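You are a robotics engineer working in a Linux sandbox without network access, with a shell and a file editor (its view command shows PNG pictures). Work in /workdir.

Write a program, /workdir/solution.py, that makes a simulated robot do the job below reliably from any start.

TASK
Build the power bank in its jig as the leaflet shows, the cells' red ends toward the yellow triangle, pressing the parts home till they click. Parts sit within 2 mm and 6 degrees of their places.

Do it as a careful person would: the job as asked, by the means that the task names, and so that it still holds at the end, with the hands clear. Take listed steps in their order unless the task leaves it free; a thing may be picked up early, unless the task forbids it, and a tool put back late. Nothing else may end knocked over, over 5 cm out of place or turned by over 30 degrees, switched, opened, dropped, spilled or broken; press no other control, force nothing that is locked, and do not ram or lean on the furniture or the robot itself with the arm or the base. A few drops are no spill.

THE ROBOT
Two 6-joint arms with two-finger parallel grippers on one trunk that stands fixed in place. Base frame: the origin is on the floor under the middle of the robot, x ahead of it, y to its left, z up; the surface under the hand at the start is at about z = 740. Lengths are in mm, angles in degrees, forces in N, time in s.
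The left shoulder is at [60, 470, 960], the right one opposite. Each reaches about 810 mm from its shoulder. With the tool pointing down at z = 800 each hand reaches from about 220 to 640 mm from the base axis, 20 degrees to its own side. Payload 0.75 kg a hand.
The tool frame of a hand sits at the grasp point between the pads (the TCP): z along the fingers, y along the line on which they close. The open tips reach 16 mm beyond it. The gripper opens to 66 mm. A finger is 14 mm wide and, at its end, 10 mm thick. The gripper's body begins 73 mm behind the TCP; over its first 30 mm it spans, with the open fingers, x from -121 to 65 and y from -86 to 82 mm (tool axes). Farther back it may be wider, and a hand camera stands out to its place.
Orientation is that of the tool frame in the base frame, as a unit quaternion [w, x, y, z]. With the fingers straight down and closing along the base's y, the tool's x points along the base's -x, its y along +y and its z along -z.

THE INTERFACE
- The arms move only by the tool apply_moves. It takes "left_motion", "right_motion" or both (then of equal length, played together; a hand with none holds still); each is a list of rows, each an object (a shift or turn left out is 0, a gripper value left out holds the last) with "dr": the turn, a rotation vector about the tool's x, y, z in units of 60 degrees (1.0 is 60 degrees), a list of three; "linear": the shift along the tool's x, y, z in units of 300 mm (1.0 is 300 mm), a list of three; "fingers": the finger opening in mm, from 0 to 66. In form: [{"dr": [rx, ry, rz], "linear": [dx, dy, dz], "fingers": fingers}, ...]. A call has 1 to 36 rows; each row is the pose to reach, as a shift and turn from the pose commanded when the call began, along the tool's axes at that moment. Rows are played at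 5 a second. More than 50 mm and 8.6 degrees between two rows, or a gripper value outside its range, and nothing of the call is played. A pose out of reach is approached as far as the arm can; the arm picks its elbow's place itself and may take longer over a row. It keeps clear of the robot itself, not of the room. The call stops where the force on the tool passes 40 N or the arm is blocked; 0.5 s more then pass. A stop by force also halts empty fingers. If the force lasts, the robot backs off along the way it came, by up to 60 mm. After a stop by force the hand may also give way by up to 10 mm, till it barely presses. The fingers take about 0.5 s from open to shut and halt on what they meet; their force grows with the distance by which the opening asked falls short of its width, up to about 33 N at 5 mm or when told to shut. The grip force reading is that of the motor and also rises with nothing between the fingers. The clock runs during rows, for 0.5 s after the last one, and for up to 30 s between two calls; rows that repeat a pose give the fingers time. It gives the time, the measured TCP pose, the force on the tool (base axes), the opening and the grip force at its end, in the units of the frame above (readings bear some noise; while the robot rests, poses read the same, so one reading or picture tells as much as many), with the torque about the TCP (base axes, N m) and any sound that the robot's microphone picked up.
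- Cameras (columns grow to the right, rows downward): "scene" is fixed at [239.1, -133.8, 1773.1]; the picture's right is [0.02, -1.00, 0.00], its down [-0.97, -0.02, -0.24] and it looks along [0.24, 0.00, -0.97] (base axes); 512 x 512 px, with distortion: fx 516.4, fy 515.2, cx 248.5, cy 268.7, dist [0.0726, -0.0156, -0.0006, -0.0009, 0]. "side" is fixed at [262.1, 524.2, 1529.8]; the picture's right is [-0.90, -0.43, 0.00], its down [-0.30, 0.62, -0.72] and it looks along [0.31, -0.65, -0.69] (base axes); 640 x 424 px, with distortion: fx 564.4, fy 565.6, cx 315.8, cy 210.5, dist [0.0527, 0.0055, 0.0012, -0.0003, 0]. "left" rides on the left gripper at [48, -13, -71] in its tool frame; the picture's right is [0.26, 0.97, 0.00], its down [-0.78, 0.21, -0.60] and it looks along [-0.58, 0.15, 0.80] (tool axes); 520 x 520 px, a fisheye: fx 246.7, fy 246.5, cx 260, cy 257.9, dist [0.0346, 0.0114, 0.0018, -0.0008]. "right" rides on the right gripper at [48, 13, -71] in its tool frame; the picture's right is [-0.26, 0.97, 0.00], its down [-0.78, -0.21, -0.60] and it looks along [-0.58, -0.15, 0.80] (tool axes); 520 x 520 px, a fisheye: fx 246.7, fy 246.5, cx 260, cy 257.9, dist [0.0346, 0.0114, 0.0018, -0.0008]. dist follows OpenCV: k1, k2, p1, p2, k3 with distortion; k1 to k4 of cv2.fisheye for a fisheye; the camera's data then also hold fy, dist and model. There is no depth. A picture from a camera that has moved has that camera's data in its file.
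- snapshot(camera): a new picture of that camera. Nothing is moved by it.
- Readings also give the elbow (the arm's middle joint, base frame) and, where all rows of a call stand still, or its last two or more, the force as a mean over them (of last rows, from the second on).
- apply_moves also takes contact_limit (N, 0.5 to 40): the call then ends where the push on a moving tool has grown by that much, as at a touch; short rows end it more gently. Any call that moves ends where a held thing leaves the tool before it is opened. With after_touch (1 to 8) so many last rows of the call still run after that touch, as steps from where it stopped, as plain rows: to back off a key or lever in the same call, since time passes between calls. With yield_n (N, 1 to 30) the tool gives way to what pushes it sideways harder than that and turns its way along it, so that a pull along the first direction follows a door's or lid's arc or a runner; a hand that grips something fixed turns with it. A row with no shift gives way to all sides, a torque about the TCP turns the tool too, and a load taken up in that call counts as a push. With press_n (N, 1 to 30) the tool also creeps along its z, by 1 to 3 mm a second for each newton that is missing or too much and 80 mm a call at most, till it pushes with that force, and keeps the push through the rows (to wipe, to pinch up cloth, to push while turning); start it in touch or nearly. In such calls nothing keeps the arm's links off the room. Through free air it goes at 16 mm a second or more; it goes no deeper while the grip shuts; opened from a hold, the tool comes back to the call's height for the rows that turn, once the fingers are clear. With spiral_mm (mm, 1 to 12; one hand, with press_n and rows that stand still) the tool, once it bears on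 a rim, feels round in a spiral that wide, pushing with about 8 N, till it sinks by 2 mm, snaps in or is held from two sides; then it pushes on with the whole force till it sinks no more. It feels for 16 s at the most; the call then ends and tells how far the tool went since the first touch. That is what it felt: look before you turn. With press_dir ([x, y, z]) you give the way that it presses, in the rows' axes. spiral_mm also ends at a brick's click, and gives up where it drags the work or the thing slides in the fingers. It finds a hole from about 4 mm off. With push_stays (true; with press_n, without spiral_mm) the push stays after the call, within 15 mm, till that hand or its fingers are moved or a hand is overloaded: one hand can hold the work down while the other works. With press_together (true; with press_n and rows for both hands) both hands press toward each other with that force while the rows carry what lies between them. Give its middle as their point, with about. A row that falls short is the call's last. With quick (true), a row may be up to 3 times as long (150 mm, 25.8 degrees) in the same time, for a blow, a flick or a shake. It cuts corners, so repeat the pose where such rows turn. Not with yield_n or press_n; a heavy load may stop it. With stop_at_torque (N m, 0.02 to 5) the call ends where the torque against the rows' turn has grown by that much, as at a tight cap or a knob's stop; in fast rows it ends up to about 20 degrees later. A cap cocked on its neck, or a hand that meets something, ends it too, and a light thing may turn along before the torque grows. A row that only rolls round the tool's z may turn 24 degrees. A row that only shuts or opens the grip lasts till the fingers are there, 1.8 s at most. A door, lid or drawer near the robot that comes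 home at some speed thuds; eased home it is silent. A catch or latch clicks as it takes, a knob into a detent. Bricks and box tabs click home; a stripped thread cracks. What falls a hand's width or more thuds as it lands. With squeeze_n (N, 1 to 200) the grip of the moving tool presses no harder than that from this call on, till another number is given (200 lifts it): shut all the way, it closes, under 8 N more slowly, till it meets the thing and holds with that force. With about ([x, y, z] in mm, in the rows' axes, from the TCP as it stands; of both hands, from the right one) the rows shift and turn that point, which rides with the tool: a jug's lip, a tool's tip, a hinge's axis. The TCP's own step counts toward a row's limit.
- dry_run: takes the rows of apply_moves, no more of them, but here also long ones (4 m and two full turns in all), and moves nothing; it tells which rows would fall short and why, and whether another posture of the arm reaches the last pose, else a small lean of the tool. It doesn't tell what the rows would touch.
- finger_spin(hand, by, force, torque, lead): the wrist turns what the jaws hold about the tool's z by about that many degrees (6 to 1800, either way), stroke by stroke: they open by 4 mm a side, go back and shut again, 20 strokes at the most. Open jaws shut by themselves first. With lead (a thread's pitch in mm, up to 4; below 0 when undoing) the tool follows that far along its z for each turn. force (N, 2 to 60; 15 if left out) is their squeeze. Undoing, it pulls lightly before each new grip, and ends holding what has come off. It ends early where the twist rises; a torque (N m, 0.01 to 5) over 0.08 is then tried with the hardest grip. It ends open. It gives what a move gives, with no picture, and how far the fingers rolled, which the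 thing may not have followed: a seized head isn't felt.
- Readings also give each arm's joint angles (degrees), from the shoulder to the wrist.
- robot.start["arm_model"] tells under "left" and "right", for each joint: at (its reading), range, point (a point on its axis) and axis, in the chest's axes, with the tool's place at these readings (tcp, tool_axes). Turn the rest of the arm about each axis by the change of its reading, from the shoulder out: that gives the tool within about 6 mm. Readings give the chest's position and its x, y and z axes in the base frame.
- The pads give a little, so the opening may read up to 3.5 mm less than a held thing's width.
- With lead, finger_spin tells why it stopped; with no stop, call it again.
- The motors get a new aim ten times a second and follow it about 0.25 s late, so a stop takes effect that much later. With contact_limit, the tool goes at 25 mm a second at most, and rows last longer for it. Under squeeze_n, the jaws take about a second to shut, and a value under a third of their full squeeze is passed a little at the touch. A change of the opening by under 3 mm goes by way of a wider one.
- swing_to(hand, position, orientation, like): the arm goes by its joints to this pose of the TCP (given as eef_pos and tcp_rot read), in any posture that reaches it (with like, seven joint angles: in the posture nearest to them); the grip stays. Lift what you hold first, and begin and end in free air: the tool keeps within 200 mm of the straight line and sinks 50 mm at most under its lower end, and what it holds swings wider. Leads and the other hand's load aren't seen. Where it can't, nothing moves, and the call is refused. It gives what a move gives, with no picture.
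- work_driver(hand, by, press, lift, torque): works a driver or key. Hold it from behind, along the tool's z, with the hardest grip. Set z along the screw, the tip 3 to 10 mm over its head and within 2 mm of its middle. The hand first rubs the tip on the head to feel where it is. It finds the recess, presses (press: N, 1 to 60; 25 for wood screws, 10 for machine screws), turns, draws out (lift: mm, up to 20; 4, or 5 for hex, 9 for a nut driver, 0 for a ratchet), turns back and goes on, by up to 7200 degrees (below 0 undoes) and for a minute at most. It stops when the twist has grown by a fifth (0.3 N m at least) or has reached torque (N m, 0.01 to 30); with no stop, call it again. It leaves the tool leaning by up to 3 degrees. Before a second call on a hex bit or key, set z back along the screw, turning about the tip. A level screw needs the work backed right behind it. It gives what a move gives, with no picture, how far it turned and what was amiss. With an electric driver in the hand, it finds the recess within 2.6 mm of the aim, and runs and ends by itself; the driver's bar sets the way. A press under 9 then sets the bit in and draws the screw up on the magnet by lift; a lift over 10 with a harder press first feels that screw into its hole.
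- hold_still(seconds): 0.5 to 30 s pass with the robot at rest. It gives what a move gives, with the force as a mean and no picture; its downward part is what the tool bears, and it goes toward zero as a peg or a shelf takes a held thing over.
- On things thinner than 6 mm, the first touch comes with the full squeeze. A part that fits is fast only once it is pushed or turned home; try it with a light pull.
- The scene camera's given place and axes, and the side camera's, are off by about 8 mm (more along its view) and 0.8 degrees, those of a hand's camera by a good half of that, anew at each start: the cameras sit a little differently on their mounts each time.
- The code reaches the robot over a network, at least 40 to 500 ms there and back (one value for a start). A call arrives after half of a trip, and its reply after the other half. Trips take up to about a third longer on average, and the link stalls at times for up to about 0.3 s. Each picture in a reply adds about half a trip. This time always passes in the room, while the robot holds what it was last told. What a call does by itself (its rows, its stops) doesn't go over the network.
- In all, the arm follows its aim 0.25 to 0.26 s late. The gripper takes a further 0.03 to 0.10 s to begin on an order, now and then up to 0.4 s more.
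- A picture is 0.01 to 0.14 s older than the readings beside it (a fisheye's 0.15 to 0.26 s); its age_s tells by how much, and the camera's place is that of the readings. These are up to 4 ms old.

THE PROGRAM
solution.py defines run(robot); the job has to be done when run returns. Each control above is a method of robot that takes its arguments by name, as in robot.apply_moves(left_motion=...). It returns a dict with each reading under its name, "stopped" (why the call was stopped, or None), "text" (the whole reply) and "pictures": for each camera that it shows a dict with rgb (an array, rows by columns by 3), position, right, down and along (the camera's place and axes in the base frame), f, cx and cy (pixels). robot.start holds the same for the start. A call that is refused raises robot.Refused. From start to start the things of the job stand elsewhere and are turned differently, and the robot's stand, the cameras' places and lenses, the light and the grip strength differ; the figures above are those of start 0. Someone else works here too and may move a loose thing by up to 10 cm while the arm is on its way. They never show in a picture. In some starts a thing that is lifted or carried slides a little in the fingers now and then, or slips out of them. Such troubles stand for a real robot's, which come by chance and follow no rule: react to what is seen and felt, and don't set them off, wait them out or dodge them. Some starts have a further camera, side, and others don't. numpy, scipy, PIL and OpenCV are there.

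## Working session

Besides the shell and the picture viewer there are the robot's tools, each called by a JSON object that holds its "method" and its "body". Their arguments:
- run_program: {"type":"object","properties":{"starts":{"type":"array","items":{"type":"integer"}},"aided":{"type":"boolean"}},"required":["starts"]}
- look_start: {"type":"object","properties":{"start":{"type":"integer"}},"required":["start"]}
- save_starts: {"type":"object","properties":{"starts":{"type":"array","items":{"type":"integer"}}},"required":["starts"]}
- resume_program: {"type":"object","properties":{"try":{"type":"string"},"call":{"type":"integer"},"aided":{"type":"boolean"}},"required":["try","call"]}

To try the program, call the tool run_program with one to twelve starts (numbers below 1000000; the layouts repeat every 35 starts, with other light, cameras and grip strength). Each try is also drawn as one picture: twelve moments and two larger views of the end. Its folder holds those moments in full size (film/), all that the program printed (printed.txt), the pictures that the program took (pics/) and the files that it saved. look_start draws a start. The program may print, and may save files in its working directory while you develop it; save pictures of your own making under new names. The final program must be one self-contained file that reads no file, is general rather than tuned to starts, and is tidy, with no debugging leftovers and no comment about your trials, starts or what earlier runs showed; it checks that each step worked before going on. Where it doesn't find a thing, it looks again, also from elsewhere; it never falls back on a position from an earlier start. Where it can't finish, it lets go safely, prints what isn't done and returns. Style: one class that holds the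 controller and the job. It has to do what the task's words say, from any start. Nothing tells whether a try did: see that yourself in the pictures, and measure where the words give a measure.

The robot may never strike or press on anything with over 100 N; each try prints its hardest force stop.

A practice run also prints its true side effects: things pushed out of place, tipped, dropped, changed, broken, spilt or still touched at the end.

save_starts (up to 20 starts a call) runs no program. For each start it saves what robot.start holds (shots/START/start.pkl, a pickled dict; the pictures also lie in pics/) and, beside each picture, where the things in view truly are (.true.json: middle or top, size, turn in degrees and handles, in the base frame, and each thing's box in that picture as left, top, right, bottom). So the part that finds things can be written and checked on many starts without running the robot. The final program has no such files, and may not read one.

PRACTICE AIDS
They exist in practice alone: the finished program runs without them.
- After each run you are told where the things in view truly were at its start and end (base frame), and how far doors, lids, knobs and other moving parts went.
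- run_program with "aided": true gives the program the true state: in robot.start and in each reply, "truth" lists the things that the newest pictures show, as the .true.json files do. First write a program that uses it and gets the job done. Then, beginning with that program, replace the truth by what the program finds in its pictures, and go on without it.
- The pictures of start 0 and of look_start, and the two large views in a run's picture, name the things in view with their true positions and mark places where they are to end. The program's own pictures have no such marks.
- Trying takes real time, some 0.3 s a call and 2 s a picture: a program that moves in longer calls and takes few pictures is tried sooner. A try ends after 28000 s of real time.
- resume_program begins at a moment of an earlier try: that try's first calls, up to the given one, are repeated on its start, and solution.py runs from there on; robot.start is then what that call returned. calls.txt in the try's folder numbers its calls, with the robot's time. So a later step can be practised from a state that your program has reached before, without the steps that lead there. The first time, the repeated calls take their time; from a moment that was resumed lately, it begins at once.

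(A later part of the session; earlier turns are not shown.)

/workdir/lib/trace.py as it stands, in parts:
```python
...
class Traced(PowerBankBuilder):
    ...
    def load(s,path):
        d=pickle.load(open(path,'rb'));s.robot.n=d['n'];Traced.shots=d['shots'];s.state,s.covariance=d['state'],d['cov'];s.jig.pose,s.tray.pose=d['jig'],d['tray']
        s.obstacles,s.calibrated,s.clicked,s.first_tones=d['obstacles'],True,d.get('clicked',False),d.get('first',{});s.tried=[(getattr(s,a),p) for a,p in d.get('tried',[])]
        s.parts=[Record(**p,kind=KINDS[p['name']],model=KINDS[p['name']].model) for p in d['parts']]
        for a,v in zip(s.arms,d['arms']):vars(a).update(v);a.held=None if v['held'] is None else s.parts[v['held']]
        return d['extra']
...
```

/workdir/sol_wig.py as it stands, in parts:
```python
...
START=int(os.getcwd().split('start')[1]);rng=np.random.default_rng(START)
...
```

{"method": "run_program", "body": {"starts": [0,1,3,6,7,8,9,10,12,31], "aided": true}}

```text
start 0: the program ran to its end; ended at 1320 s after 458 calls; force stops 0; side effects: none; picture: runs/029_start0/film.png
truly, at the start (base frame, mm): lower shell middle [378.0, -57.0, 760.0], turned -90.0 degrees; upper shell middle [378.0, -137.0, 759.0], turned -90.0 degrees; lithium cell middle [308.0, -341.0, 749.0], turned 39.0 degrees; lithium cell middle [622.0, -338.0, 749.0], turned 160.0 degrees; lithium cell middle [438.0, -325.0, 749.0], turned -89.0 degrees; lithium cell middle [367.0, -254.0, 754.0], turned 131.0 degrees; charge board middle [530.0, -57.0, 755.0], turned -90.0 degrees; charge indicator middle [530.0, -115.0, 758.0], turned -90.0 degrees; power button middle [608.0, -111.0, 747.0], turned -110.0 degrees; indicator window middle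 [530.0, -205.0, 755.0], turned -90.0 degrees; port panel middle [526.0, -345.0, 749.0], turned -34.0 degrees; torch panel middle [571.0, -211.0, 754.0], turned -177.0 degrees; replacement screen middle [355.0, -433.0, 754.0], turned -90.0 degrees; pressure plate middle [515.0, -433.0, 757.0], turned -90.0 degrees; power bank parts board middle [430.0, -165.0, 751.0], turned -90.0 degrees; purple phone middle [355.0, -525.0, 757.0], turned -90.0 degrees
truly, at the end (base frame, mm): lower shell middle [415.0, 50.0, 767.0], turned -90.0 degrees; upper shell middle [415.0, 50.0, 778.0], turned -90.0 degrees; lithium cell middle [308.0, -341.0, 749.0], turned 39.0 degrees; lithium cell middle [622.0, -338.0, 749.0], turned 160.0 degrees; lithium cell middle [438.0, -325.0, 749.0], turned -89.0 degrees; lithium cell middle [367.0, -254.0, 754.0], turned 131.0 degrees; charge board middle [530.0, -57.0, 755.0], turned -90.0 degrees; charge indicator middle [530.0, -115.0, 758.0], turned -90.0 degrees; power button middle [608.0, -111.0, 747.0], turned -110.0 degrees; indicator window middle [530.0, -205.0, 755.0], turned -90.0 degrees; port panel middle [330.0, 50.0, 771.0], turned -90.0 degrees; torch panel middle [500.0, 50.0, 771.0], turned -90.0 degrees; bed pad middle [355.0, -617.0, 755.0], turned -90.0 degrees; purple phone middle [355.0, -525.0, 757.0], turned -90.0 degrees; phone board middle [435.0, -525.0, 746.0], turned -90.0 degrees; end stop middle [480.0, -619.0, 760.0], turned -90.0 degrees

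start 1: the program ran to its end; ended at 1535 s after 519 calls; force stops 0; side effects: none; picture: runs/029_start1/film.png
truly, at the start (base frame, mm): lower shell middle [372.0, -59.0, 760.0], turned -90.0 degrees; upper shell middle [372.0, -139.0, 759.0], turned -90.0 degrees; lithium cell middle [379.0, -214.0, 754.0], turned 33.0 degrees; lithium cell middle [341.0, -350.0, 749.0], turned 77.0 degrees; lithium cell middle [626.0, -343.0, 749.0], turned -126.0 degrees; lithium cell middle [628.0, -85.0, 749.0], turned -52.0 degrees; charge board middle [524.0, -60.0, 755.0], turned -90.0 degrees; charge indicator middle [524.0, -118.0, 758.0], turned -90.0 degrees; power button middle [561.0, -13.0, 747.0], turned 172.0 degrees; indicator window middle [523.0, -208.0, 755.0], turned -90.0 degrees; port panel middle [441.0, -358.0, 749.0], turned -92.0 degrees; torch panel middle [569.0, -293.0, 754.0], turned 7.0 degrees; power bank jig middle [415.0, 50.0, 753.0], turned -90.0 degrees; replacement screen middle [355.0, -433.0, 754.0], turned -90.0 degrees; pressure plate middle [515.0, -433.0, 757.0], turned -90.0 degrees; purple phone middle [355.0, -525.0, 757.0], turned -90.0 degrees
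truly, at the end (base frame, mm): lower shell middle [415.0, 50.0, 767.0], turned -90.0 degrees; upper shell middle [416.0, 52.0, 782.0], turned -90.0 degrees; lithium cell middle [379.0, -214.0, 754.0], turned 33.0 degrees; lithium cell middle [341.0, -350.0, 749.0], turned 77.0 degrees; lithium cell middle [626.0, -343.0, 749.0], turned -126.0 degrees; lithium cell middle [628.0, -85.0, 749.0], turned -52.0 degrees; charge board middle [524.0, -60.0, 755.0], turned -90.0 degrees; charge indicator middle [524.0, -118.0, 758.0], turned -90.0 degrees; power button middle [561.0, -13.0, 747.0], turned 172.0 degrees; indicator window middle [523.0, -208.0, 755.0], turned -90.0 degrees; port panel middle [330.0, 50.0, 771.0], turned -90.0 degrees; torch panel middle [500.0, 50.0, 771.0], turned -90.0 degrees; bed pad middle [355.0, -617.0, 755.0], turned -90.0 degrees; purple phone middle [355.0, -525.0, 757.0], turned -90.0 degrees; folded blue t-shirt middle [455.0, 646.0, 769.0], turned -89.0 degrees; folded blue t-shirt middle [461.0, 638.0, 749.0], turned -91.0 degrees

start 3: the program ran to its end; ended at 1254 s after 447 calls; force stops 0; side effects: none; picture: runs/029_start3/film.png
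truly, at the start (base frame, mm): lower shell middle [328.0, -7.0, 760.0], turned -90.0 degrees; upper shell middle [328.0, -87.0, 759.0], turned -90.0 degrees; lithium cell middle [427.0, -185.0, 754.0], turned 159.0 degrees; lithium cell middle [323.0, -169.0, 754.0], turned -67.0 degrees; lithium cell middle [417.0, -311.0, 749.0], turned 38.0 degrees; lithium cell middle [556.0, -3.0, 752.0], turned -60.0 degrees; charge board middle [480.0, -7.0, 755.0], turned -90.0 degrees; charge indicator middle [480.0, -65.0, 758.0], turned -90.0 degrees; power button middle [366.0, -297.0, 747.0], turned -50.0 degrees; indicator window middle [480.0, -155.0, 755.0], turned -90.0 degrees; port panel middle [621.0, -206.0, 749.0], turned 65.0 degrees; torch panel middle [612.0, -315.0, 749.0], turned -172.0 degrees; power bank jig middle [365.0, 100.0, 753.0], turned -90.0 degrees; pressure plate middle [465.0, -383.0, 757.0], turned -90.0 degrees; power bank parts board middle [380.0, -115.0, 751.0], turned -90.0 degrees; replacement screen middle [305.0, -383.0, 754.0], turned -90.0 degrees
truly, at the end (base frame, mm): lower shell middle [365.0, 100.0, 767.0], turned -90.0 degrees; upper shell middle [365.0, 100.0, 777.0], turned -90.0 degrees; lithium cell middle [427.0, -185.0, 754.0], turned 159.0 degrees; lithium cell middle [323.0, -169.0, 754.0], turned -67.0 degrees; lithium cell middle [417.0, -311.0, 749.0], turned 38.0 degrees; lithium cell middle [556.0, -3.0, 752.0], turned -60.0 degrees; charge board middle [480.0, -7.0, 755.0], turned -90.0 degrees; charge indicator middle [480.0, -65.0, 758.0], turned -90.0 degrees; power button middle [366.0, -297.0, 747.0], turned -50.0 degrees; indicator window middle [480.0, -155.0, 755.0], turned -90.0 degrees; port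 panel middle [280.0, 100.0, 771.0], turned -90.0 degrees; torch panel middle [450.0, 100.0, 771.0], turned -90.0 degrees; bed pad middle [305.0, -567.0, 755.0], turned -90.0 degrees; purple phone middle [305.0, -475.0, 757.0], turned -90.0 degrees; folded blue t-shirt middle [405.0, 696.0, 769.0], turned -89.0 degrees; end stop middle [430.0, -569.0, 760.0], turned -90.0 degrees

start 6: the program ran to its end; ended at 1387 s after 506 calls; force stops 0; side effects: none; picture: runs/029_start6/film.png
truly, at the start (base frame, mm): lower shell middle [328.0, 93.0, 760.0], turned -90.0 degrees; upper shell middle [328.0, 13.0, 759.0], turned -90.0 degrees; lithium cell middle [303.0, -107.0, 754.0], turned 50.0 degrees; lithium cell middle [325.0, -170.0, 752.0], turned -136.0 degrees; lithium cell middle [474.0, -200.0, 749.0], turned 121.0 degrees; lithium cell middle [629.0, -112.0, 749.0], turned -103.0 degrees; charge board middle [480.0, 93.0, 755.0], turned -90.0 degrees; charge indicator middle [480.0, 35.0, 758.0], turned -90.0 degrees; power button middle [441.0, -78.0, 752.0], turned 34.0 degrees; indicator window middle [480.0, -55.0, 755.0], turned -90.0 degrees; port panel middle [572.0, -38.0, 749.0], turned -38.0 degrees; torch panel middle [546.0, -205.0, 749.0], turned 15.0 degrees; power bank jig middle [365.0, 200.0, 753.0], turned -90.0 degrees; power bank parts board middle [380.0, -15.0, 751.0], turned -90.0 degrees; replacement screen middle [305.0, -283.0, 754.0], turned -90.0 degrees; pressure plate middle [465.0, -283.0, 757.0], turned -90.0 degrees
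truly, at the end (base frame, mm): lower shell middle [365.0, 200.0, 767.0], turned -90.0 degrees; upper shell middle [365.0, 200.0, 778.0], turned -90.0 degrees; lithium cell middle [303.0, -107.0, 754.0], turned 50.0 degrees; lithium cell middle [325.0, -170.0, 752.0], turned -136.0 degrees; lithium cell middle [474.0, -200.0, 749.0], turned 121.0 degrees; lithium cell middle [629.0, -112.0, 749.0], turned -103.0 degrees; charge board middle [480.0, 93.0, 755.0], turned -90.0 degrees; charge indicator middle [480.0, 35.0, 758.0], turned -90.0 degrees; power button middle [441.0, -78.0, 752.0], turned 34.0 degrees; indicator window middle [480.0, -55.0, 755.0], turned -90.0 degrees; port panel middle [280.0, 200.0, 771.0], turned -90.0 degrees; torch panel middle [450.0, 200.0, 771.0], turned -91.0 degrees; clamp bar middle [301.0, -692.0, 758.0], turned -90.0 degrees; clamp bar middle [301.0, -748.0, 758.0], turned -90.0 degrees; bed pad middle [305.0, -467.0, 755.0], turned -90.0 degrees; thumb nut middle [419.0, -692.0, 752.0], turned -90.0 degrees

start 7: the program ran to its end; ended at 1148 s after 410 calls; force stops 0; side effects: none; picture: runs/029_start7/film.png
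truly, at the start (base frame, mm): lower shell middle [328.0, -7.0, 760.0], turned -90.0 degrees; upper shell middle [328.0, -87.0, 759.0], turned -90.0 degrees; lithium cell middle [267.0, -294.0, 749.0], turned -55.0 degrees; lithium cell middle [610.0, -208.0, 749.0], turned -74.0 degrees; lithium cell middle [409.0, -289.0, 749.0], turned -168.0 degrees; lithium cell middle [523.0, -35.0, 754.0], turned 3.0 degrees; charge board middle [480.0, -7.0, 755.0], turned -90.0 degrees; charge indicator middle [480.0, -65.0, 758.0], turned -90.0 degrees; power button middle [369.0, -303.0, 747.0], turned 116.0 degrees; indicator window middle [480.0, -155.0, 755.0], turned -90.0 degrees; port panel middle [317.0, -171.0, 754.0], turned 163.0 degrees; torch panel middle [571.0, 13.0, 749.0], turned 153.0 degrees; power bank jig middle [365.0, 100.0, 753.0], turned -90.0 degrees; replacement screen middle [305.0, -383.0, 754.0], turned -90.0 degrees; power bank parts board middle [380.0, -115.0, 751.0], turned -90.0 degrees; pressure plate middle [465.0, -383.0, 757.0], turned -90.0 degrees
truly, at the end (base frame, mm): lower shell middle [365.0, 100.0, 767.0], turned -90.0 degrees; upper shell middle [328.0, -87.0, 759.0], turned -90.0 degrees; lithium cell middle [267.0, -294.0, 749.0], turned -55.0 degrees; lithium cell middle [610.0, -208.0, 749.0], turned -74.0 degrees; lithium cell middle [409.0, -289.0, 749.0], turned -168.0 degrees; lithium cell middle [523.0, -35.0, 754.0], turned 3.0 degrees; charge board middle [480.0, -7.0, 755.0], turned -90.0 degrees; charge indicator middle [480.0, -65.0, 758.0], turned -90.0 degrees; power button middle [369.0, -303.0, 747.0], turned 116.0 degrees; indicator window middle [480.0, -155.0, 755.0], turned -90.0 degrees; port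 panel middle [282.0, 98.0, 776.0], turned -85.0 degrees; torch panel middle [450.0, 100.0, 771.0], turned -90.0 degrees; bed pad middle [305.0, -567.0, 755.0], turned -90.0 degrees; end stop middle [430.0, -569.0, 760.0], turned -90.0 degrees; purple phone middle [305.0, -475.0, 757.0], turned -90.0 degrees; phone board middle [385.0, -475.0, 746.0], turned -90.0 degrees

start 8: the program ran to its end; ended at 1246 s after 459 calls; force stops 0; side effects: none; picture: runs/029_start8/film.png
truly, at the start (base frame, mm): lower shell middle [328.0, 93.0, 760.0], turned -90.0 degrees; upper shell middle [328.0, 13.0, 759.0], turned -90.0 degrees; lithium cell middle [602.0, -175.0, 749.0], turned -15.0 degrees; lithium cell middle [412.0, -220.0, 749.0], turned 116.0 degrees; lithium cell middle [307.0, -152.0, 754.0], turned -83.0 degrees; lithium cell middle [479.0, -179.0, 752.0], turned -23.0 degrees; charge board middle [480.0, 93.0, 755.0], turned -90.0 degrees; charge indicator middle [480.0, 35.0, 758.0], turned -90.0 degrees; power button middle [518.0, 51.0, 752.0], turned -104.0 degrees; indicator window middle [480.0, -55.0, 755.0], turned -90.0 degrees; port panel middle [560.0, -187.0, 749.0], turned 110.0 degrees; torch panel middle [251.0, -47.0, 754.0], turned 24.0 degrees; power bank jig middle [365.0, 200.0, 753.0], turned -90.0 degrees; power bank parts board middle [380.0, -15.0, 751.0], turned -90.0 degrees; replacement screen middle [305.0, -283.0, 754.0], turned -90.0 degrees; pressure plate middle [465.0, -283.0, 757.0], turned -90.0 degrees
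truly, at the end (base frame, mm): lower shell middle [365.0, 200.0, 767.0], turned -90.0 degrees; upper shell middle [365.0, 200.0, 777.0], turned -90.0 degrees; lithium cell middle [602.0, -175.0, 749.0], turned -15.0 degrees; lithium cell middle [412.0, -220.0, 749.0], turned 116.0 degrees; lithium cell middle [307.0, -152.0, 754.0], turned -83.0 degrees; lithium cell middle [479.0, -179.0, 752.0], turned -24.0 degrees; charge board middle [480.0, 93.0, 755.0], turned -90.0 degrees; charge indicator middle [480.0, 35.0, 758.0], turned -90.0 degrees; power button middle [518.0, 51.0, 752.0], turned -104.0 degrees; indicator window middle [480.0, -55.0, 755.0], turned -90.0 degrees; port panel middle [280.0, 200.0, 771.0], turned -90.0 degrees; torch panel middle [450.0, 200.0, 771.0], turned -91.0 degrees; clamp bar middle [301.0, -692.0, 758.0], turned -90.0 degrees; bed pad middle [305.0, -467.0, 755.0], turned -90.0 degrees; clamp bar middle [301.0, -748.0, 758.0], turned -90.0 degrees; thumb nut middle [419.0, -692.0, 752.0], turned -90.0 degrees

start 9: the program ran to its end; ended at 1753 s after 600 calls; force stops 0; side effects: pb top is still touched; picture: runs/029_start9/film.png
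truly, at the start (base frame, mm): lower shell middle [328.0, 93.0, 760.0], turned -90.0 degrees; upper shell middle [328.0, 13.0, 759.0], turned -90.0 degrees; lithium cell middle [297.0, -234.0, 749.0], turned -90.0 degrees; lithium cell middle [439.0, -186.0, 749.0], turned -96.0 degrees; lithium cell middle [602.0, 28.0, 749.0], turned -129.0 degrees; lithium cell middle [653.0, -119.0, 749.0], turned -47.0 degrees; charge board middle [480.0, 93.0, 755.0], turned -90.0 degrees; charge indicator middle [480.0, 35.0, 758.0], turned -90.0 degrees; power button middle [541.0, -74.0, 747.0], turned 60.0 degrees; indicator window middle [480.0, -55.0, 755.0], turned -90.0 degrees; port panel middle [597.0, -106.0, 749.0], turned 70.0 degrees; torch panel middle [624.0, -231.0, 749.0], turned -175.0 degrees; power bank jig middle [365.0, 200.0, 753.0], turned -90.0 degrees; power bank parts board middle [380.0, -15.0, 751.0], turned -90.0 degrees; replacement screen middle [305.0, -283.0, 754.0], turned -90.0 degrees; pressure plate middle [465.0, -283.0, 757.0], turned -90.0 degrees
truly, at the end (base frame, mm): lower shell middle [365.0, 200.0, 767.0], turned -90.0 degrees; upper shell middle [365.0, 201.0, 785.0], turned -90.0 degrees; lithium cell middle [297.0, -234.0, 749.0], turned -90.0 degrees; lithium cell middle [439.0, -186.0, 749.0], turned -96.0 degrees; lithium cell middle [602.0, 28.0, 749.0], turned -129.0 degrees; lithium cell middle [653.0, -119.0, 749.0], turned -47.0 degrees; charge board middle [480.0, 93.0, 755.0], turned -90.0 degrees; charge indicator middle [480.0, 35.0, 758.0], turned -90.0 degrees; power button middle [541.0, -74.0, 747.0], turned 60.0 degrees; indicator window middle [480.0, -55.0, 755.0], turned -90.0 degrees; port panel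 middle [280.0, 200.0, 772.0], turned -90.0 degrees; torch panel middle [450.0, 201.0, 773.0], turned -89.0 degrees; power bank jig middle [365.0, 200.0, 753.0], turned -90.0 degrees; clamp bar middle [301.0, -692.0, 758.0], turned -90.0 degrees; bed pad middle [305.0, -467.0, 755.0], turned -90.0 degrees; clamp bar middle [301.0, -748.0, 758.0], turned -90.0 degrees
CRASH ^^^^^^^^^^^^^^^
  File "/workdir/v/built.py", line 1039, in play
    reply = self.note(self.robot.apply_moves(**{arm.name + "_motion": rows}, **options))
                      ~~~~~~~~~~~~~~~~~~~~~~^^^^^^^^^^^^^^^^^^^^^^^^^^^^^^^^^^^^^^^^^^^
  File "/workdir/lib/trace.py", line 15, in g
    if s.clock>s.cap:raise TimeoutError('cap')
                     ^^^^^^^^^^^^^^^^^^^^^^^^^
TimeoutError: cap

start 10: the program ran to its end; ended at 1463 s after 496 calls; force stops 0; side effects: none; picture: runs/029_start10/film.png
truly, at the start (base frame, mm): lower shell middle [328.0, -7.0, 760.0], turned -90.0 degrees; upper shell middle [328.0, -87.0, 759.0], turned -90.0 degrees; lithium cell middle [560.0, -104.0, 752.0], turned -86.0 degrees; lithium cell middle [274.0, -221.0, 754.0], turned -90.0 degrees; lithium cell middle [538.0, -159.0, 753.0], turned 123.0 degrees; lithium cell middle [578.0, 52.0, 749.0], turned -127.0 degrees; charge board middle [480.0, -7.0, 755.0], turned -90.0 degrees; charge indicator middle [480.0, -65.0, 758.0], turned -90.0 degrees; power button middle [233.0, -147.0, 752.0], turned -15.0 degrees; indicator window middle [480.0, -155.0, 755.0], turned -90.0 degrees; port panel middle [552.0, -267.0, 749.0], turned 92.0 degrees; torch panel middle [441.0, -285.0, 749.0], turned -150.0 degrees; power bank jig middle [365.0, 100.0, 753.0], turned -90.0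 degrees; replacement screen middle [305.0, -383.0, 754.0], turned -90.0 degrees; power bank parts board middle [380.0, -115.0, 751.0], turned -90.0 degrees; pressure plate middle [465.0, -383.0, 757.0], turned -90.0 degrees
truly, at the end (base frame, mm): lower shell middle [365.0, 100.0, 767.0], turned -90.0 degrees; upper shell middle [365.0, 102.0, 782.0], turned -89.0 degrees; lithium cell middle [560.0, -104.0, 752.0], turned -86.0 degrees; lithium cell middle [274.0, -221.0, 754.0], turned -90.0 degrees; lithium cell middle [538.0, -159.0, 753.0], turned 123.0 degrees; lithium cell middle [578.0, 52.0, 749.0], turned -127.0 degrees; charge board middle [480.0, -7.0, 755.0], turned -90.0 degrees; charge indicator middle [480.0, -65.0, 758.0], turned -90.0 degrees; power button middle [233.0, -147.0, 752.0], turned -15.0 degrees; indicator window middle [480.0, -155.0, 755.0], turned -90.0 degrees; port panel middle [280.0, 100.0, 771.0], turned -90.0 degrees; torch panel middle [450.0, 100.0, 771.0], turned -90.0 degrees; bed pad middle [305.0, -567.0, 755.0], turned -90.0 degrees; end stop middle [430.0, -569.0, 760.0], turned -90.0 degrees; folded blue t-shirt middle [405.0, 696.0, 769.0], turned -89.0 degrees; purple phone middle [305.0, -475.0, 757.0], turned -90.0 degrees

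start 12: the program ran to its end; ended at 1317 s after 460 calls; force stops 0; side effects: none; picture: runs/029_start12/film.png
truly, at the start (base frame, mm): lower shell middle [328.0, 93.0, 760.0], turned -90.0 degrees; upper shell middle [328.0, 13.0, 759.0], turned -90.0 degrees; lithium cell middle [274.0, -61.0, 754.0], turned -90.0 degrees; lithium cell middle [263.0, -164.0, 753.0], turned 135.0 degrees; lithium cell middle [598.0, -56.0, 749.0], turned 150.0 degrees; lithium cell middle [600.0, -178.0, 749.0], turned 63.0 degrees; charge board middle [480.0, 93.0, 755.0], turned -90.0 degrees; charge indicator middle [480.0, 35.0, 758.0], turned -90.0 degrees; power button middle [427.0, -215.0, 747.0], turned 104.0 degrees; indicator window middle [480.0, -55.0, 755.0], turned -90.0 degrees; port panel middle [474.0, -161.0, 753.0], turned -101.0 degrees; torch panel middle [295.0, -100.0, 754.0], turned -34.0 degrees; power bank jig middle [365.0, 200.0, 753.0], turned -90.0 degrees; power bank parts board middle [380.0, -15.0, 751.0], turned -90.0 degrees; replacement screen middle [305.0, -283.0, 754.0], turned -90.0 degrees; pressure plate middle [465.0, -283.0, 757.0], turned -90.0 degrees
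truly, at the end (base frame, mm): lower shell middle [365.0, 200.0, 767.0], turned -90.0 degrees; upper shell middle [365.0, 201.0, 778.0], turned -90.0 degrees; lithium cell middle [274.0, -61.0, 754.0], turned -90.0 degrees; lithium cell middle [263.0, -164.0, 753.0], turned 135.0 degrees; lithium cell middle [598.0, -56.0, 749.0], turned 150.0 degrees; lithium cell middle [600.0, -178.0, 749.0], turned 63.0 degrees; charge board middle [480.0, 93.0, 755.0], turned -90.0 degrees; charge indicator middle [480.0, 35.0, 758.0], turned -90.0 degrees; power button middle [427.0, -215.0, 747.0], turned 104.0 degrees; indicator window middle [480.0, -55.0, 755.0], turned -90.0 degrees; port panel middle [280.0, 200.0, 771.0], turned -90.0 degrees; torch panel middle [450.0, 200.0, 771.0], turned -90.0 degrees; clamp bar middle [301.0, -692.0, 758.0], turned -90.0 degrees; bed pad middle [305.0, -467.0, 755.0], turned -90.0 degrees; clamp bar middle [301.0, -748.0, 758.0], turned -90.0 degrees; thumb nut middle [419.0, -692.0, 752.0], turned -90.0 degrees

start 31: the program ran to its end; ended at 1355 s after 515 calls; force stops 0; side effects: none; picture: runs/029_start31/film.png
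truly, at the start (base frame, mm): lower shell middle [328.0, -7.0, 760.0], turned -90.0 degrees; upper shell middle [328.0, -87.0, 759.0], turned -90.0 degrees; lithium cell middle [491.0, -296.0, 749.0], turned 23.0 degrees; lithium cell middle [274.0, -221.0, 754.0], turned -90.0 degrees; lithium cell middle [318.0, -302.0, 749.0], turned 85.0 degrees; lithium cell middle [337.0, -279.0, 749.0], turned -92.0 degrees; charge board middle [480.0, -7.0, 755.0], turned -90.0 degrees; charge indicator middle [480.0, -65.0, 758.0], turned -90.0 degrees; power button middle [635.0, -261.0, 747.0], turned -1.0 degrees; indicator window middle [480.0, -155.0, 755.0], turned -90.0 degrees; port panel middle [568.0, -157.0, 749.0], turned 47.0 degrees; torch panel middle [415.0, -284.0, 749.0], turned -16.0 degrees; power bank parts board middle [380.0, -115.0, 751.0], turned -90.0 degrees; replacement screen middle [305.0, -383.0, 754.0], turned -90.0 degrees; pressure plate middle [465.0, -383.0, 757.0], turned -90.0 degrees; power bank jig middle [365.0, 100.0, 753.0], turned -90.0 degrees
truly, at the end (base frame, mm): lower shell middle [365.0, 101.0, 767.0], turned -91.0 degrees; upper shell middle [365.0, 101.0, 777.0], turned -91.0 degrees; lithium cell middle [491.0, -296.0, 749.0], turned 23.0 degrees; lithium cell middle [274.0, -221.0, 754.0], turned -90.0 degrees; lithium cell middle [318.0, -302.0, 749.0], turned 85.0 degrees; lithium cell middle [337.0, -279.0, 749.0], turned -92.0 degrees; charge board middle [480.0, -7.0, 755.0], turned -90.0 degrees; charge indicator middle [480.0, -65.0, 758.0], turned -90.0 degrees; power button middle [635.0, -261.0, 747.0], turned -1.0 degrees; indicator window middle [480.0, -155.0, 755.0], turned -90.0 degrees; port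 panel middle [280.0, 102.0, 771.0], turned -90.0 degrees; torch panel middle [450.0, 101.0, 771.0], turned -91.0 degrees; bed pad middle [305.0, -567.0, 755.0], turned -90.0 degrees; end stop middle [430.0, -569.0, 760.0], turned -90.0 degrees; purple phone middle [305.0, -475.0, 757.0], turned -90.0 degrees; phone board middle [385.0, -475.0, 746.0], turned -90.0 degrees
```

```bash
cd /workdir; cat > an29.py <<'EOF'
import json,glob,sys,numpy as np
R=[json.loads(l) for f in sorted(glob.glob('runs/%s_start*/pecks.jsonl'%sys.argv[1])) for l in open(f)]
from collections import defaultdict
G=defaultdict(list)
for r in R:G[(r['part'],r['start'])].append(r)
for (p,s),L in sorted(G.items()):
    r=L[0]
    print(p[:5],s,r['arm'][0],'w',r['w'],'l',r['lean'],' '.join(('%s%s%.0f'%('ABCDEF'[x['v']] ,'o' if any(x['o']) else '',x['e'][2]))+('!' if x['slid'] else '')+('*' if x['heard'] else '') for x in L))
for p in('torch','port','upper'):
  print(p,[ '%s %d/%d'%('ABCDEF'[v],sum(r['e'][2]<2.5 for r in R if r['part'].startswith(p) and r['v']==v),sum(1 for r in R if r['part'].startswith(p) and r['v']==v)) for v in range(4)])
EOF
./py an29.py 029
```

```text
lower 0 l w 47.8 l 8 A0
lower 1 l w 47.8 l 8 A2
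lower 3 l w 47.8 l 1 A-1
lower 6 l w 47.8 l 0 A-1
lower 7 l w 47.8 l 0 A-1
lower 8 l w 47.8 l 0 A-1
lower 9 l w 47.8 l 0 A-1
lower 10 l w 47.8 l 0 A-0
lower 12 l w 47.8 l 0 A-0
lower 31 l w 47.8 l 0 A1
port  0 r w 6 l 9 D0 A-1 C-1 B0 Do2 Ao-1 Co1 Bo1 Do2 Ao2 Co0 Bo-0 A1
port  1 r w 6 l 6 B1 C1 A1 D1 Bo0 Co1 Ao-0 Do0 Bo-1 Co0 Ao0 Do-0 A0 A1
port  3 l w 6 l 1 A1 D1 C-1 B-0 Ao-0 Do0 Co-0 Bo-0 Ao-1 Do0 Co-2 Bo-0 A1
port  6 l w 6 l 0 C-0 B-0 D2 A2 Co1 Bo-0 Do3 Ao1 Co1 Bo1 Do1 Ao1 A1
port  7 r w 6 l 7 C-2 B-2 D-1 A-2 Co2 Bo-1 Do2 Ao-2 Co-2 Bo-2 Do-1 Ao-2 A-2
port  8 l w 6 l 1 A-1 D1 B-0 C-0 Ao-1 Do0 Bo-1 Co-0 Ao0 Do-0 Bo2 Co1 A1
port  9 l w 6 l 1 B-1 D-0 A0 C-1 Bo-0 Do4 Ao0 Co-1 Bo0 Do2 Ao-1 Co-0 A1 A-1
port  10 l w 6 l 1 B-1 D2 A2 C-0 Bo2 Do2 Ao2 Co0 Bo0 Do1 Ao2 Co-2 A1
port  12 l w 6 l 1 D-1 C-2 A-1 B-1 Do4 Co-0 Ao2 Bo1 Do2 Co-1 Ao2 Bo1 A0
port  31 l w 6 l 1 A3 D3 C-1 B3 Ao2 Do1 Co1 Bo1 Ao1 Do2 Co1 Bo1 A1
torch 0 l w 6 l 16 A-2 D1 B-1 C-2 Ao-1 Do1 Bo-2 Co-1 Ao-4 Do0 Bo-2 Co1 A-1
torch 1 l w 6 l 16 C-2 D5 B-1 A4 Co-0 Do4 Bo1 Ao4 Co-1 Do4 Bo5 Ao5 A5 C-1
torch 3 l w 6 l 1 B1 A0 C-2 D2 Bo-1! A-6*
torch 6 l w 6 l 1 C-1 A-1 B-1 D0 Co-1 Ao0 Bo2 Do0 Co-1 Ao0 Bo2 Do2 A0
torch 7 l w 6 l 8 C1 B4 D2 A3 Co3 Bo2 Do4 Ao3 Co1 Bo2 Do0 Ao3 A3 C-0
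torch 8 l w 6 l 1 B-3 A-1 D3 C-2 Bo-2 Ao-2 Do2 Co-2 Bo-1 Ao-2 Do2 Co-1 A-2
torch 9 l w 6 l 0 B-2 C-1 D1 A-0 Bo-0 Co-2 Do3 Ao4 Bo-1 Co-1 Do4 Ao-1 A-0
torch 10 l w 6 l 1 B-1 A-1 D0 C-1 Bo2 Ao-1 Do-2 Co-2 Bo-2 Ao-1 Do2 Co-2 A-2
torch 12 l w 6 l 1 B-0 D0 A-1 C-1 Bo1 Do-0 Ao-1 Co-0 Bo-1 Do0 Ao4 Co0 A-0
torch 31 l w 6 l 1 A-1 B0 C1 D1 Ao3 Bo-1 Co-1 Do2 Ao-1 Bo-1 Co-2 Do4 A-1
upper 0 r w 47.8 l 17 C-1* A-1 D5* B4 Co4! A0
upper 1 r w 47.8 l 27 D-0 C-2 B0 A-2 Do5 Co4 Bo1* Ao-1!
upper 3 l w 47.8 l 24 A-0 B0* C-0! A-1
upper 6 l w 47.8 l 0 B0 C-0* D4 A1 Bo-0 Co1 Do5 Ao-0 Bo4 Co-0 Do4 Ao4! A-1
upper 8 l w 47.8 l 0 C-0 B0 A4 D2 Co0 Bo1! A5 C-0
upper 9 l w 47.8 l 1 C-1* B-1* D2* A-1 Co-0 Bo-1!*
upper 10 l w 47.8 l 8 C-1* A-1 B-1 D1 Co-1 Ao5 Bo-2 Do1! A0
upper 12 l w 47.8 l 0 C-1* A5 D2 B1 Co-0 Ao1!* A-1
upper 31 l w 47.8 l 16 B2 D2 A2! A3 C2 A-1
torch ['A 27/38', 'B 27/29', 'C 29/30', 'D 20/28']
port ['A 41/42', 'B 29/30', 'C 30/30', 'D 26/30']
upper ['A 16/22', 'B 13/15', 'C 16/18', 'D 7/12']
```

```bash
cd /workdir
for s in 0 6 12; do echo == $s; ./lg 029 $s | tail -n 12 | cut -c1-160; done; for s in 1 10; do echo == $s; ./lg 029 $s | awk '/STEP 10/{p=1} p' | grep -v "  held"| cut -c1-170 | tail -n 22; done
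```

```text
== 0
 [427] snap
 430 1247 held 0.65 333 gap 47.5 [0.11 -0.03 -0.12 0.2 2.9 0.01] (416.7 44.3 787.6 h-1.0) TRUE(416 49 788 h0 t3) #78
 436 1263 held 0.21 426 gap 47.6 [0.16 -0.01 -0.38 0.14 3.08 -0.18] (416.3 44.7 786.7 h-0.9) TRUE(416 49 787 h0 t3) #79
 [439] snap
 443 1283 held 0.22 321 gap 47.5 [0.71 -0.02 -0.63 0.06 3.72 -0.21] SLID (415.1 45.5 785.3 h-1.0) TRUE(415 50 786 h0 t3) #80
 443 1283 plan upper shell right w47.8 g4.0 take - leave 8.9 lean 24 rise 2.6 SEAT 0.3s
 445 1287 held 0.68 340 gap 47.5 [-0.82 -0.01 0.24 -0.12 0.35 0.2] (416.4 44.6 790.8 h-1.0) TRUE(416 49 792 h0) #81
 447 1290 held 0.67 334 gap 47.5 [-0.05 -0.01 0.09 -0.07 -0.03 0.03] (415.7 47.6 791.4 h-0.7) TRUE(415 52 792 h0 t1) #82
 450 1302 release (416.2 44.9 780.8 h-1.3) seat (415.9 44.9 776.0 h-1.1) gap 47.5 [0.1 -4.2 3.7]
 453 1306 DONE upper shell TRUE(415 50 778 h0)
 453 1306 RECOVER None
 458 1320 END cpu 187
== 6
 468 1293 held 0.93 345 gap 47.6 [-0.1 0.01 -0.02 0.02 -1.23 0.04] (359.7 205.9 792.4 h0.9) TRUE(365 200 793 h0 t1) #86
 474 1309 held 0.94 349 gap 47.6 [0.02 -0.01 -0.17 0.03 0.01 0.03] (359.5 206.8 792.2 h1.2) TRUE(365 201 792 h0) #87
 481 1328 held 0.91 345 gap 47.6 [-0.01 0.01 -0.13 -0.02 0.36 -0.03] (360.0 205.8 793.3 h1.0) TRUE(365 200 793 h0 t1) #88
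 486 1340 held 0.93 347 gap 47.6 [0.07 0.01 -0.06 0. 0.41 0.01] (359.9 205.7 793.2 h1.3) TRUE(365 199 794 h0) #89
 492 1356 held 0.93 344 gap 47.6 [0.08 -0.04 -0.27 0.26 0.21 0.08] SLID (359.1 206.7 792.4 h0.9) TRUE(365 201 793 h0) #90
 492 1356 plan upper shell left w47.8 g0.0 take - leave 0.8 lean 3 rise 1.8 SEAT 0.2s
 494 1359 held 0.92 348 gap 47.6 [-0.02 -0. -0.05 0.12 0.06 0.] (359.0 208.0 798.0 h1.0) TRUE(364 202 798 h0 t1) #91
 496 1362 held 0.94 343 gap 47.6 [-0.01 0. -0.02 0.05 0.02 -0.01] (360.4 206.1 793.6 h1.0) TRUE(366 200 794 h0) #92
 499 1373 release (358.7 206.5 779.6 h0.8) seat (359.5 206.0 776.1 h0.8) gap 47.6 [-3.6 3.9 4.5]
 502 1379 DONE upper shell TRUE(365 200 778 h0)
 502 1379 RECOVER None
 506 1387 END cpu 176
== 12
 433 1247 held 0.86 388 gap 47.6 [-0.23 0.01 -0.12 -0.02 -3.03 -0.24] (365.5 199.1 792.0 h0.2) TRUE(365 200 792 h0 t3) #79
 [436] pop
 440 1267 held 0.86 397 gap 47.6 [-0.03 -0. -0.11 -0.16 -1.08 0.02] (364.6 199.4 791.2 h-0.1) TRUE(365 201 791 h0 t1) #80
 [443] snap
 446 1284 held 0.86 385 gap 47.6 [-0.15 -0. -0.14 0.02 -2.43 -0.09] SLID (366.5 199.4 791.6 h-0.3) TRUE(366 200 792 h0 t3) #81
 446 1284 plan upper shell left w47.8 g0.0 take - leave 1.1 lean 7 rise 0.7 SEAT 0.2s
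 448 1287 held 0.90 399 gap 47.6 [0.03 -0.01 0.13 -0.05 -0.13 -0.01] (364.5 198.6 800.0 h-0.5) TRUE(364 200 800 h0) #82
 450 1290 held 0.86 391 gap 47.6 [-0.05 0.01 -0.02 -0.01 0.02 0.] (365.8 198.4 792.5 h0.0) TRUE(366 200 793 h0) #83
 453 1302 release (364.8 199.4 779.9 h-0.1) seat (365.4 198.9 776.2 h-0.1) gap 47.6 [-1.2 0.2 5.3]
 456 1307 DONE upper shell TRUE(365 201 778 h0)
 456 1307 RECOVER None
 460 1316 END cpu 174
== 1
 450 1338 held 0.10 375 gap 47.9 [0.79 0.06 0.08 0.46 2.47 -0.17] (417.8 53.0 796.5 h0.8) TRUE(413 45 797 h0 t3) #84
 452 1343 held 0.07 390 gap 47.9 [0.07 -0.1 0.03 -0.44 -0.01 0.25] (420.0 60.7 796.4 h0.7) TRUE(416 53 797 h0 t1) #85
 457 1358 held 0.67 539 gap 47.9 [-0.58 -0.03 0.27 -0.11 0.1 0.07] (419.1 57.8 788.7 h0.7) TRUE(414 50 790 h0) #86
 464 1378 held 0.69 545 gap 47.9 [-0.01 -0.03 -0.01 -0.09 -1.6 0.02] (418.1 58.5 792.0 h0.9) TRUE(413 51 793 h0 t1) #87
 470 1396 held 0.67 542 gap 47.9 [-0.04 -0.02 -0.04 0.29 -2.36 -0.18] (419.1 59.4 793.5 h0.8) TRUE(414 51 794 h0 t2) #88
 [474] pop
 476 1414 held 0.69 542 gap 47.9 [-0.06 0.02 -0.08 0.19 -1.98 -0.05] (419.1 58.4 789.8 h0.8) TRUE(414 50 790 h0 t2) #89
 481 1426 held 0.70 539 gap 47.9 [0.01 -0.04 0.01 0.06 0.2 -0.02] (419.4 58.8 791.7 h0.6) TRUE(415 51 792 h0) #90
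 [484] snap
 488 1445 held 0.68 537 gap 47.5 [-0.24 -0.04 -0.96 1.04 0.31 -0.13] (419.3 55.4 789.1 h0.3) TRUE(414 47 789 h-1 t2) #91
 [491] pop
 494 1463 held 0.68 546 gap 47.5 [-0.04 -0. -0. 0.14 -2.15 -0.1] (419.6 59.4 792.2 h0.9) TRUE(415 51 793 h0 t2) #92
 500 1481 held 0.73 552 gap 47.5 [-0.08 0.03 -0.12 -0.07 -3.35 0.02] SLID (419.3 60.1 795.5 h0.9) TRUE(415 52 796 h0 t3) #93
 500 1481 plan upper shell None 0.4s
 500 1481 put_aside
 500 1481 release (419.3 60.1 795.5 h0.9) seat (419.7 58.1 775.8 h1.0) gap 47.5 [6.4 15.2 -3.6]
 508 1500 locate upper shell at [419. 60.] 0.60 m192 (419.2 60.5 777.8 h0.6) TRUE(415 53 782 h0 t14) #94 3.9s
 [513] snap
 513 1522 settle 1 [1.15 -0.47 3.29]
 515 1527 DONE upper shell TRUE(416 52 782 h0 t13)
 515 1527 RECOVER None
 519 1535 END cpu 231
== 10
 433 1291 held 0.86 277 gap 47.5 [0.09 -0.01 -0.04 0.11 -0.02 0.03] (359.7 102.4 792.3 h-0.1) TRUE(365 100 793 h0 t1) #86
 [437] pop
 440 1311 held 0.86 283 gap 47.5 [-0.07 -0. -0.41 0.33 -1.18 0.01] (359.5 101.7 791.0 h0.1) TRUE(365 99 791 h0 t1) #87
 446 1328 held 0.86 274 gap 47.5 [0.2 -0.02 -0.17 0.16 2.78 -0.31] (359.3 103.6 792.8 h0.6) TRUE(365 102 793 h1 t3) #88
 452 1346 held 0.86 269 gap 47.5 [0.06 0.03 -0.07 0.01 2.6 -0.2] (358.8 102.3 793.0 h0.5) TRUE(364 100 793 h0 t3) #89
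 457 1358 held 0.89 273 gap 47.5 [0.2 0.01 -0.11 -0.16 2.17 -0.03] (359.2 101.8 794.1 h-0.0) TRUE(365 99 794 h0 t2) #90
 [459] snap
 [460] pop
 464 1378 held 0.93 272 gap 47.5 [-0.04 0. -0.2 -0.05 -0.91 0.05] (360.5 100.8 793.1 h-0.1) TRUE(366 98 793 h0 t1) #91
 [466] snap
 470 1395 held 0.88 256 gap 47.5 [0.12 0.03 -0.46 -0.54 -0.53 -0.18] (360.2 101.5 791.7 h0.3) TRUE(366 99 792 h0 t1) #92
 [472] pop
 476 1413 held 0.85 269 gap 47.5 [0.09 0.02 -0.02 -0.41 1.91 0.05] (360.0 104.5 791.6 h0.2) TRUE(365 102 792 h0 t2) #93
 481 1426 held 0.87 267 gap 47.5 [0.08 0.01 -0. -0.15 2.31 0.04] SLID (359.3 103.0 793.1 h0.1) TRUE(365 101 794 h0 t3) #94
 481 1426 plan upper shell left w47.8 g4.0 take - leave 0.0 lean 1 rise 0.0 SEAT 0.2s
 483 1429 held 0.88 267 gap 47.5 [0.02 0. -0.06 0.05 -0.08 0.] (357.5 103.2 798.1 h-0.0) TRUE(363 101 799 h0) #95
 485 1432 held 0.91 267 gap 47.5 [-0.09 0.01 0.04 -0.04 0.06 -0.01] (356.7 104.0 791.7 h0.1) TRUE(362 102 792 h0) #96
 [489] snap
 489 1446 release (360.1 102.9 778.9 h0.2) seat (359.0 102.5 776.4 h0.1) gap 47.5 [-3.4 6.9 7.1]
 492 1452 DONE upper shell TRUE(365 102 782 h1 t3)
 492 1452 RECOVER None
 496 1462 END cpu 198
```

```bash
cd /workdir; grep -h -E "snap|pop" runs/0{25,27,29}_start*/log.txt | sed -E 's/ *\[[0-9]+\] *//' | sort | uniq -c | sort -rn | head; grep -h -A1 "heard" runs/029_start3/calls.txt | head -3; ls runs/027_start6 | head -5; ls runs/027_start6/pics | wc -l; ls runs/027_start6/pics | sed -n 60,70p; ./lg 025 2 | grep -E "torch" | cut -c1-170 | head -20
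```

```text
    126 snap
     21 pop
      5 snap, snap
      4 pop, pop
      1 snap, pop
      1 pop, snap
calls.txt
ck_step00.pkl
ck_step08.pkl
f001_loc.jpg
f002_loc.jpg
312
102_right.png
105_right.json
105_right.png
109_right.json
109_right.png
112_right.json
112_right.png
119_left.json
119_left.png
123_left.json
123_left.png
 97 303 locate torch panel at [336. -320.] 0.86 m160 (341.0 -324.5 742.5 h-166.9 up-0.00) TRUE(342 -322 743 h100 t90) #9 1.8s
 377 1015 STEP 8 torch panel cpu 158 mem 224
 377 1015 plan torch panel right w38.7 g3.0 take 1.8 lean 16 gap 54.7 leave 3.3 lean 16 rise 0.0 (array([288., 118., 743.]), 90, 'up0.0') 3.7s
 380 1025 refit torch panel 0.81 176 [-0.09 -0.55 1.11 0. -0.01 -0.12] (340.7 -324.3 743.6 h-159.5 up-0.00) TRUE(342 -322 743 h100 t90) #73
 382 1027 refit torch panel 0.78 392 [0.03 0.03 0.66 -0.01 -0.01 -0.04] (340.7 -324.2 744.3 h169.6 up0.00) TRUE(342 -322 743 h100 t90) #74
 396 1059 refit torch panel 0.82 210 [0.07 -0.03 0.08 0.01 0.01 0.17] (288.3 119.7 743.1 h-39.6 up-0.00) TRUE(285 121 743 h-89 t90) #77
 396 1059 plan torch panel left w38.7 g4.0 take 8.0 lean 34 gap 54.7 leave 21.4 lean 47 rise 0.0 (array([288., 118., 749.]), 60, 'up1.0') 1.1s
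 403 1085 refit torch panel 0.99 193 [-0.1 -0.26 0.78 -0.02 0.01 -0.01] (288.3 119.4 743.9 h14.8 up0.00) TRUE(285 121 743 h-89 t90) #78
 405 1087 refit torch panel 0.98 424 [-0.09 0.06 0.17 -0.05 0.03 0.02] (288.1 119.5 744.0 h47.1 up0.00) TRUE(285 121 743 h-89 t90) #79
 424 1138 locate torch panel at [289. 117.] 0.78 m120 (289.8 117.4 749.0 h59.9) TRUE(287 119 749 h60) #82 1.7s
 424 1138 plan torch panel left w6 g0.0 take 0.1 lean 0 gap 22 leave 1.5 lean 0 rise 3.8 SEAT 0.1s
 426 1145 refit torch panel 0.62 85 [-0.23 0.19 0.07 0. -0. -0.35] (289.5 117.6 749.1 h59.5) TRUE(287 119 749 h60) #83
 426 1145 locate torch panel at [289. 118.] 0.62 m30 (289.5 117.6 749.1 h59.5) TRUE(287 119 749 h60) #84 1.7s
 428 1149 refit torch panel 0.49 189 [0.03 0.08 0.25 0.01 -0.02 0.14] (289.5 117.6 749.3 h59.7) TRUE(287 119 749 h60) #85
 428 1149 locate torch panel at [289. 118.] 0.60 m47 (289.0 118.0 750.5 h59.7) TRUE(287 119 749 h60) #86 2.1s
 448 1200 refit torch panel 0.86 73 [0.21 -0.17 -0.7 0.3 -0.47 -0.49] (452.1 46.7 771.2 h-0.9) TRUE(449 50 773 h0) #90
 454 1221 DONE torch panel TRUE(450 50 771 h0)
```

```bash
cd /workdir; ./py - <<'EOF'
import pickle,cv2,numpy as np
from lib.dev import *
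def crop(run,n,pt,half=55,z=5):
    d=pickle.load(open('runs/%s/ck_snap%04d.pkl'%(run,n),'rb'));im=cv2.imdecode(d['extra']['pic']['rgb'],1)[...,::-1]
    return im
import glob
ims=[]
for n in(382,405,428,448):
    im=crop('025_start2',n,None)
    ims.append(cv2.resize(im[150:400,135:385],None,fx=2.8,fy=2.8,interpolation=cv2.INTER_CUBIC))
cv2.imwrite('v/a.png',np.vstack([np.hstack(ims[:2]),np.hstack(ims[2:])]))
EOF
```

```text
(no output)
```

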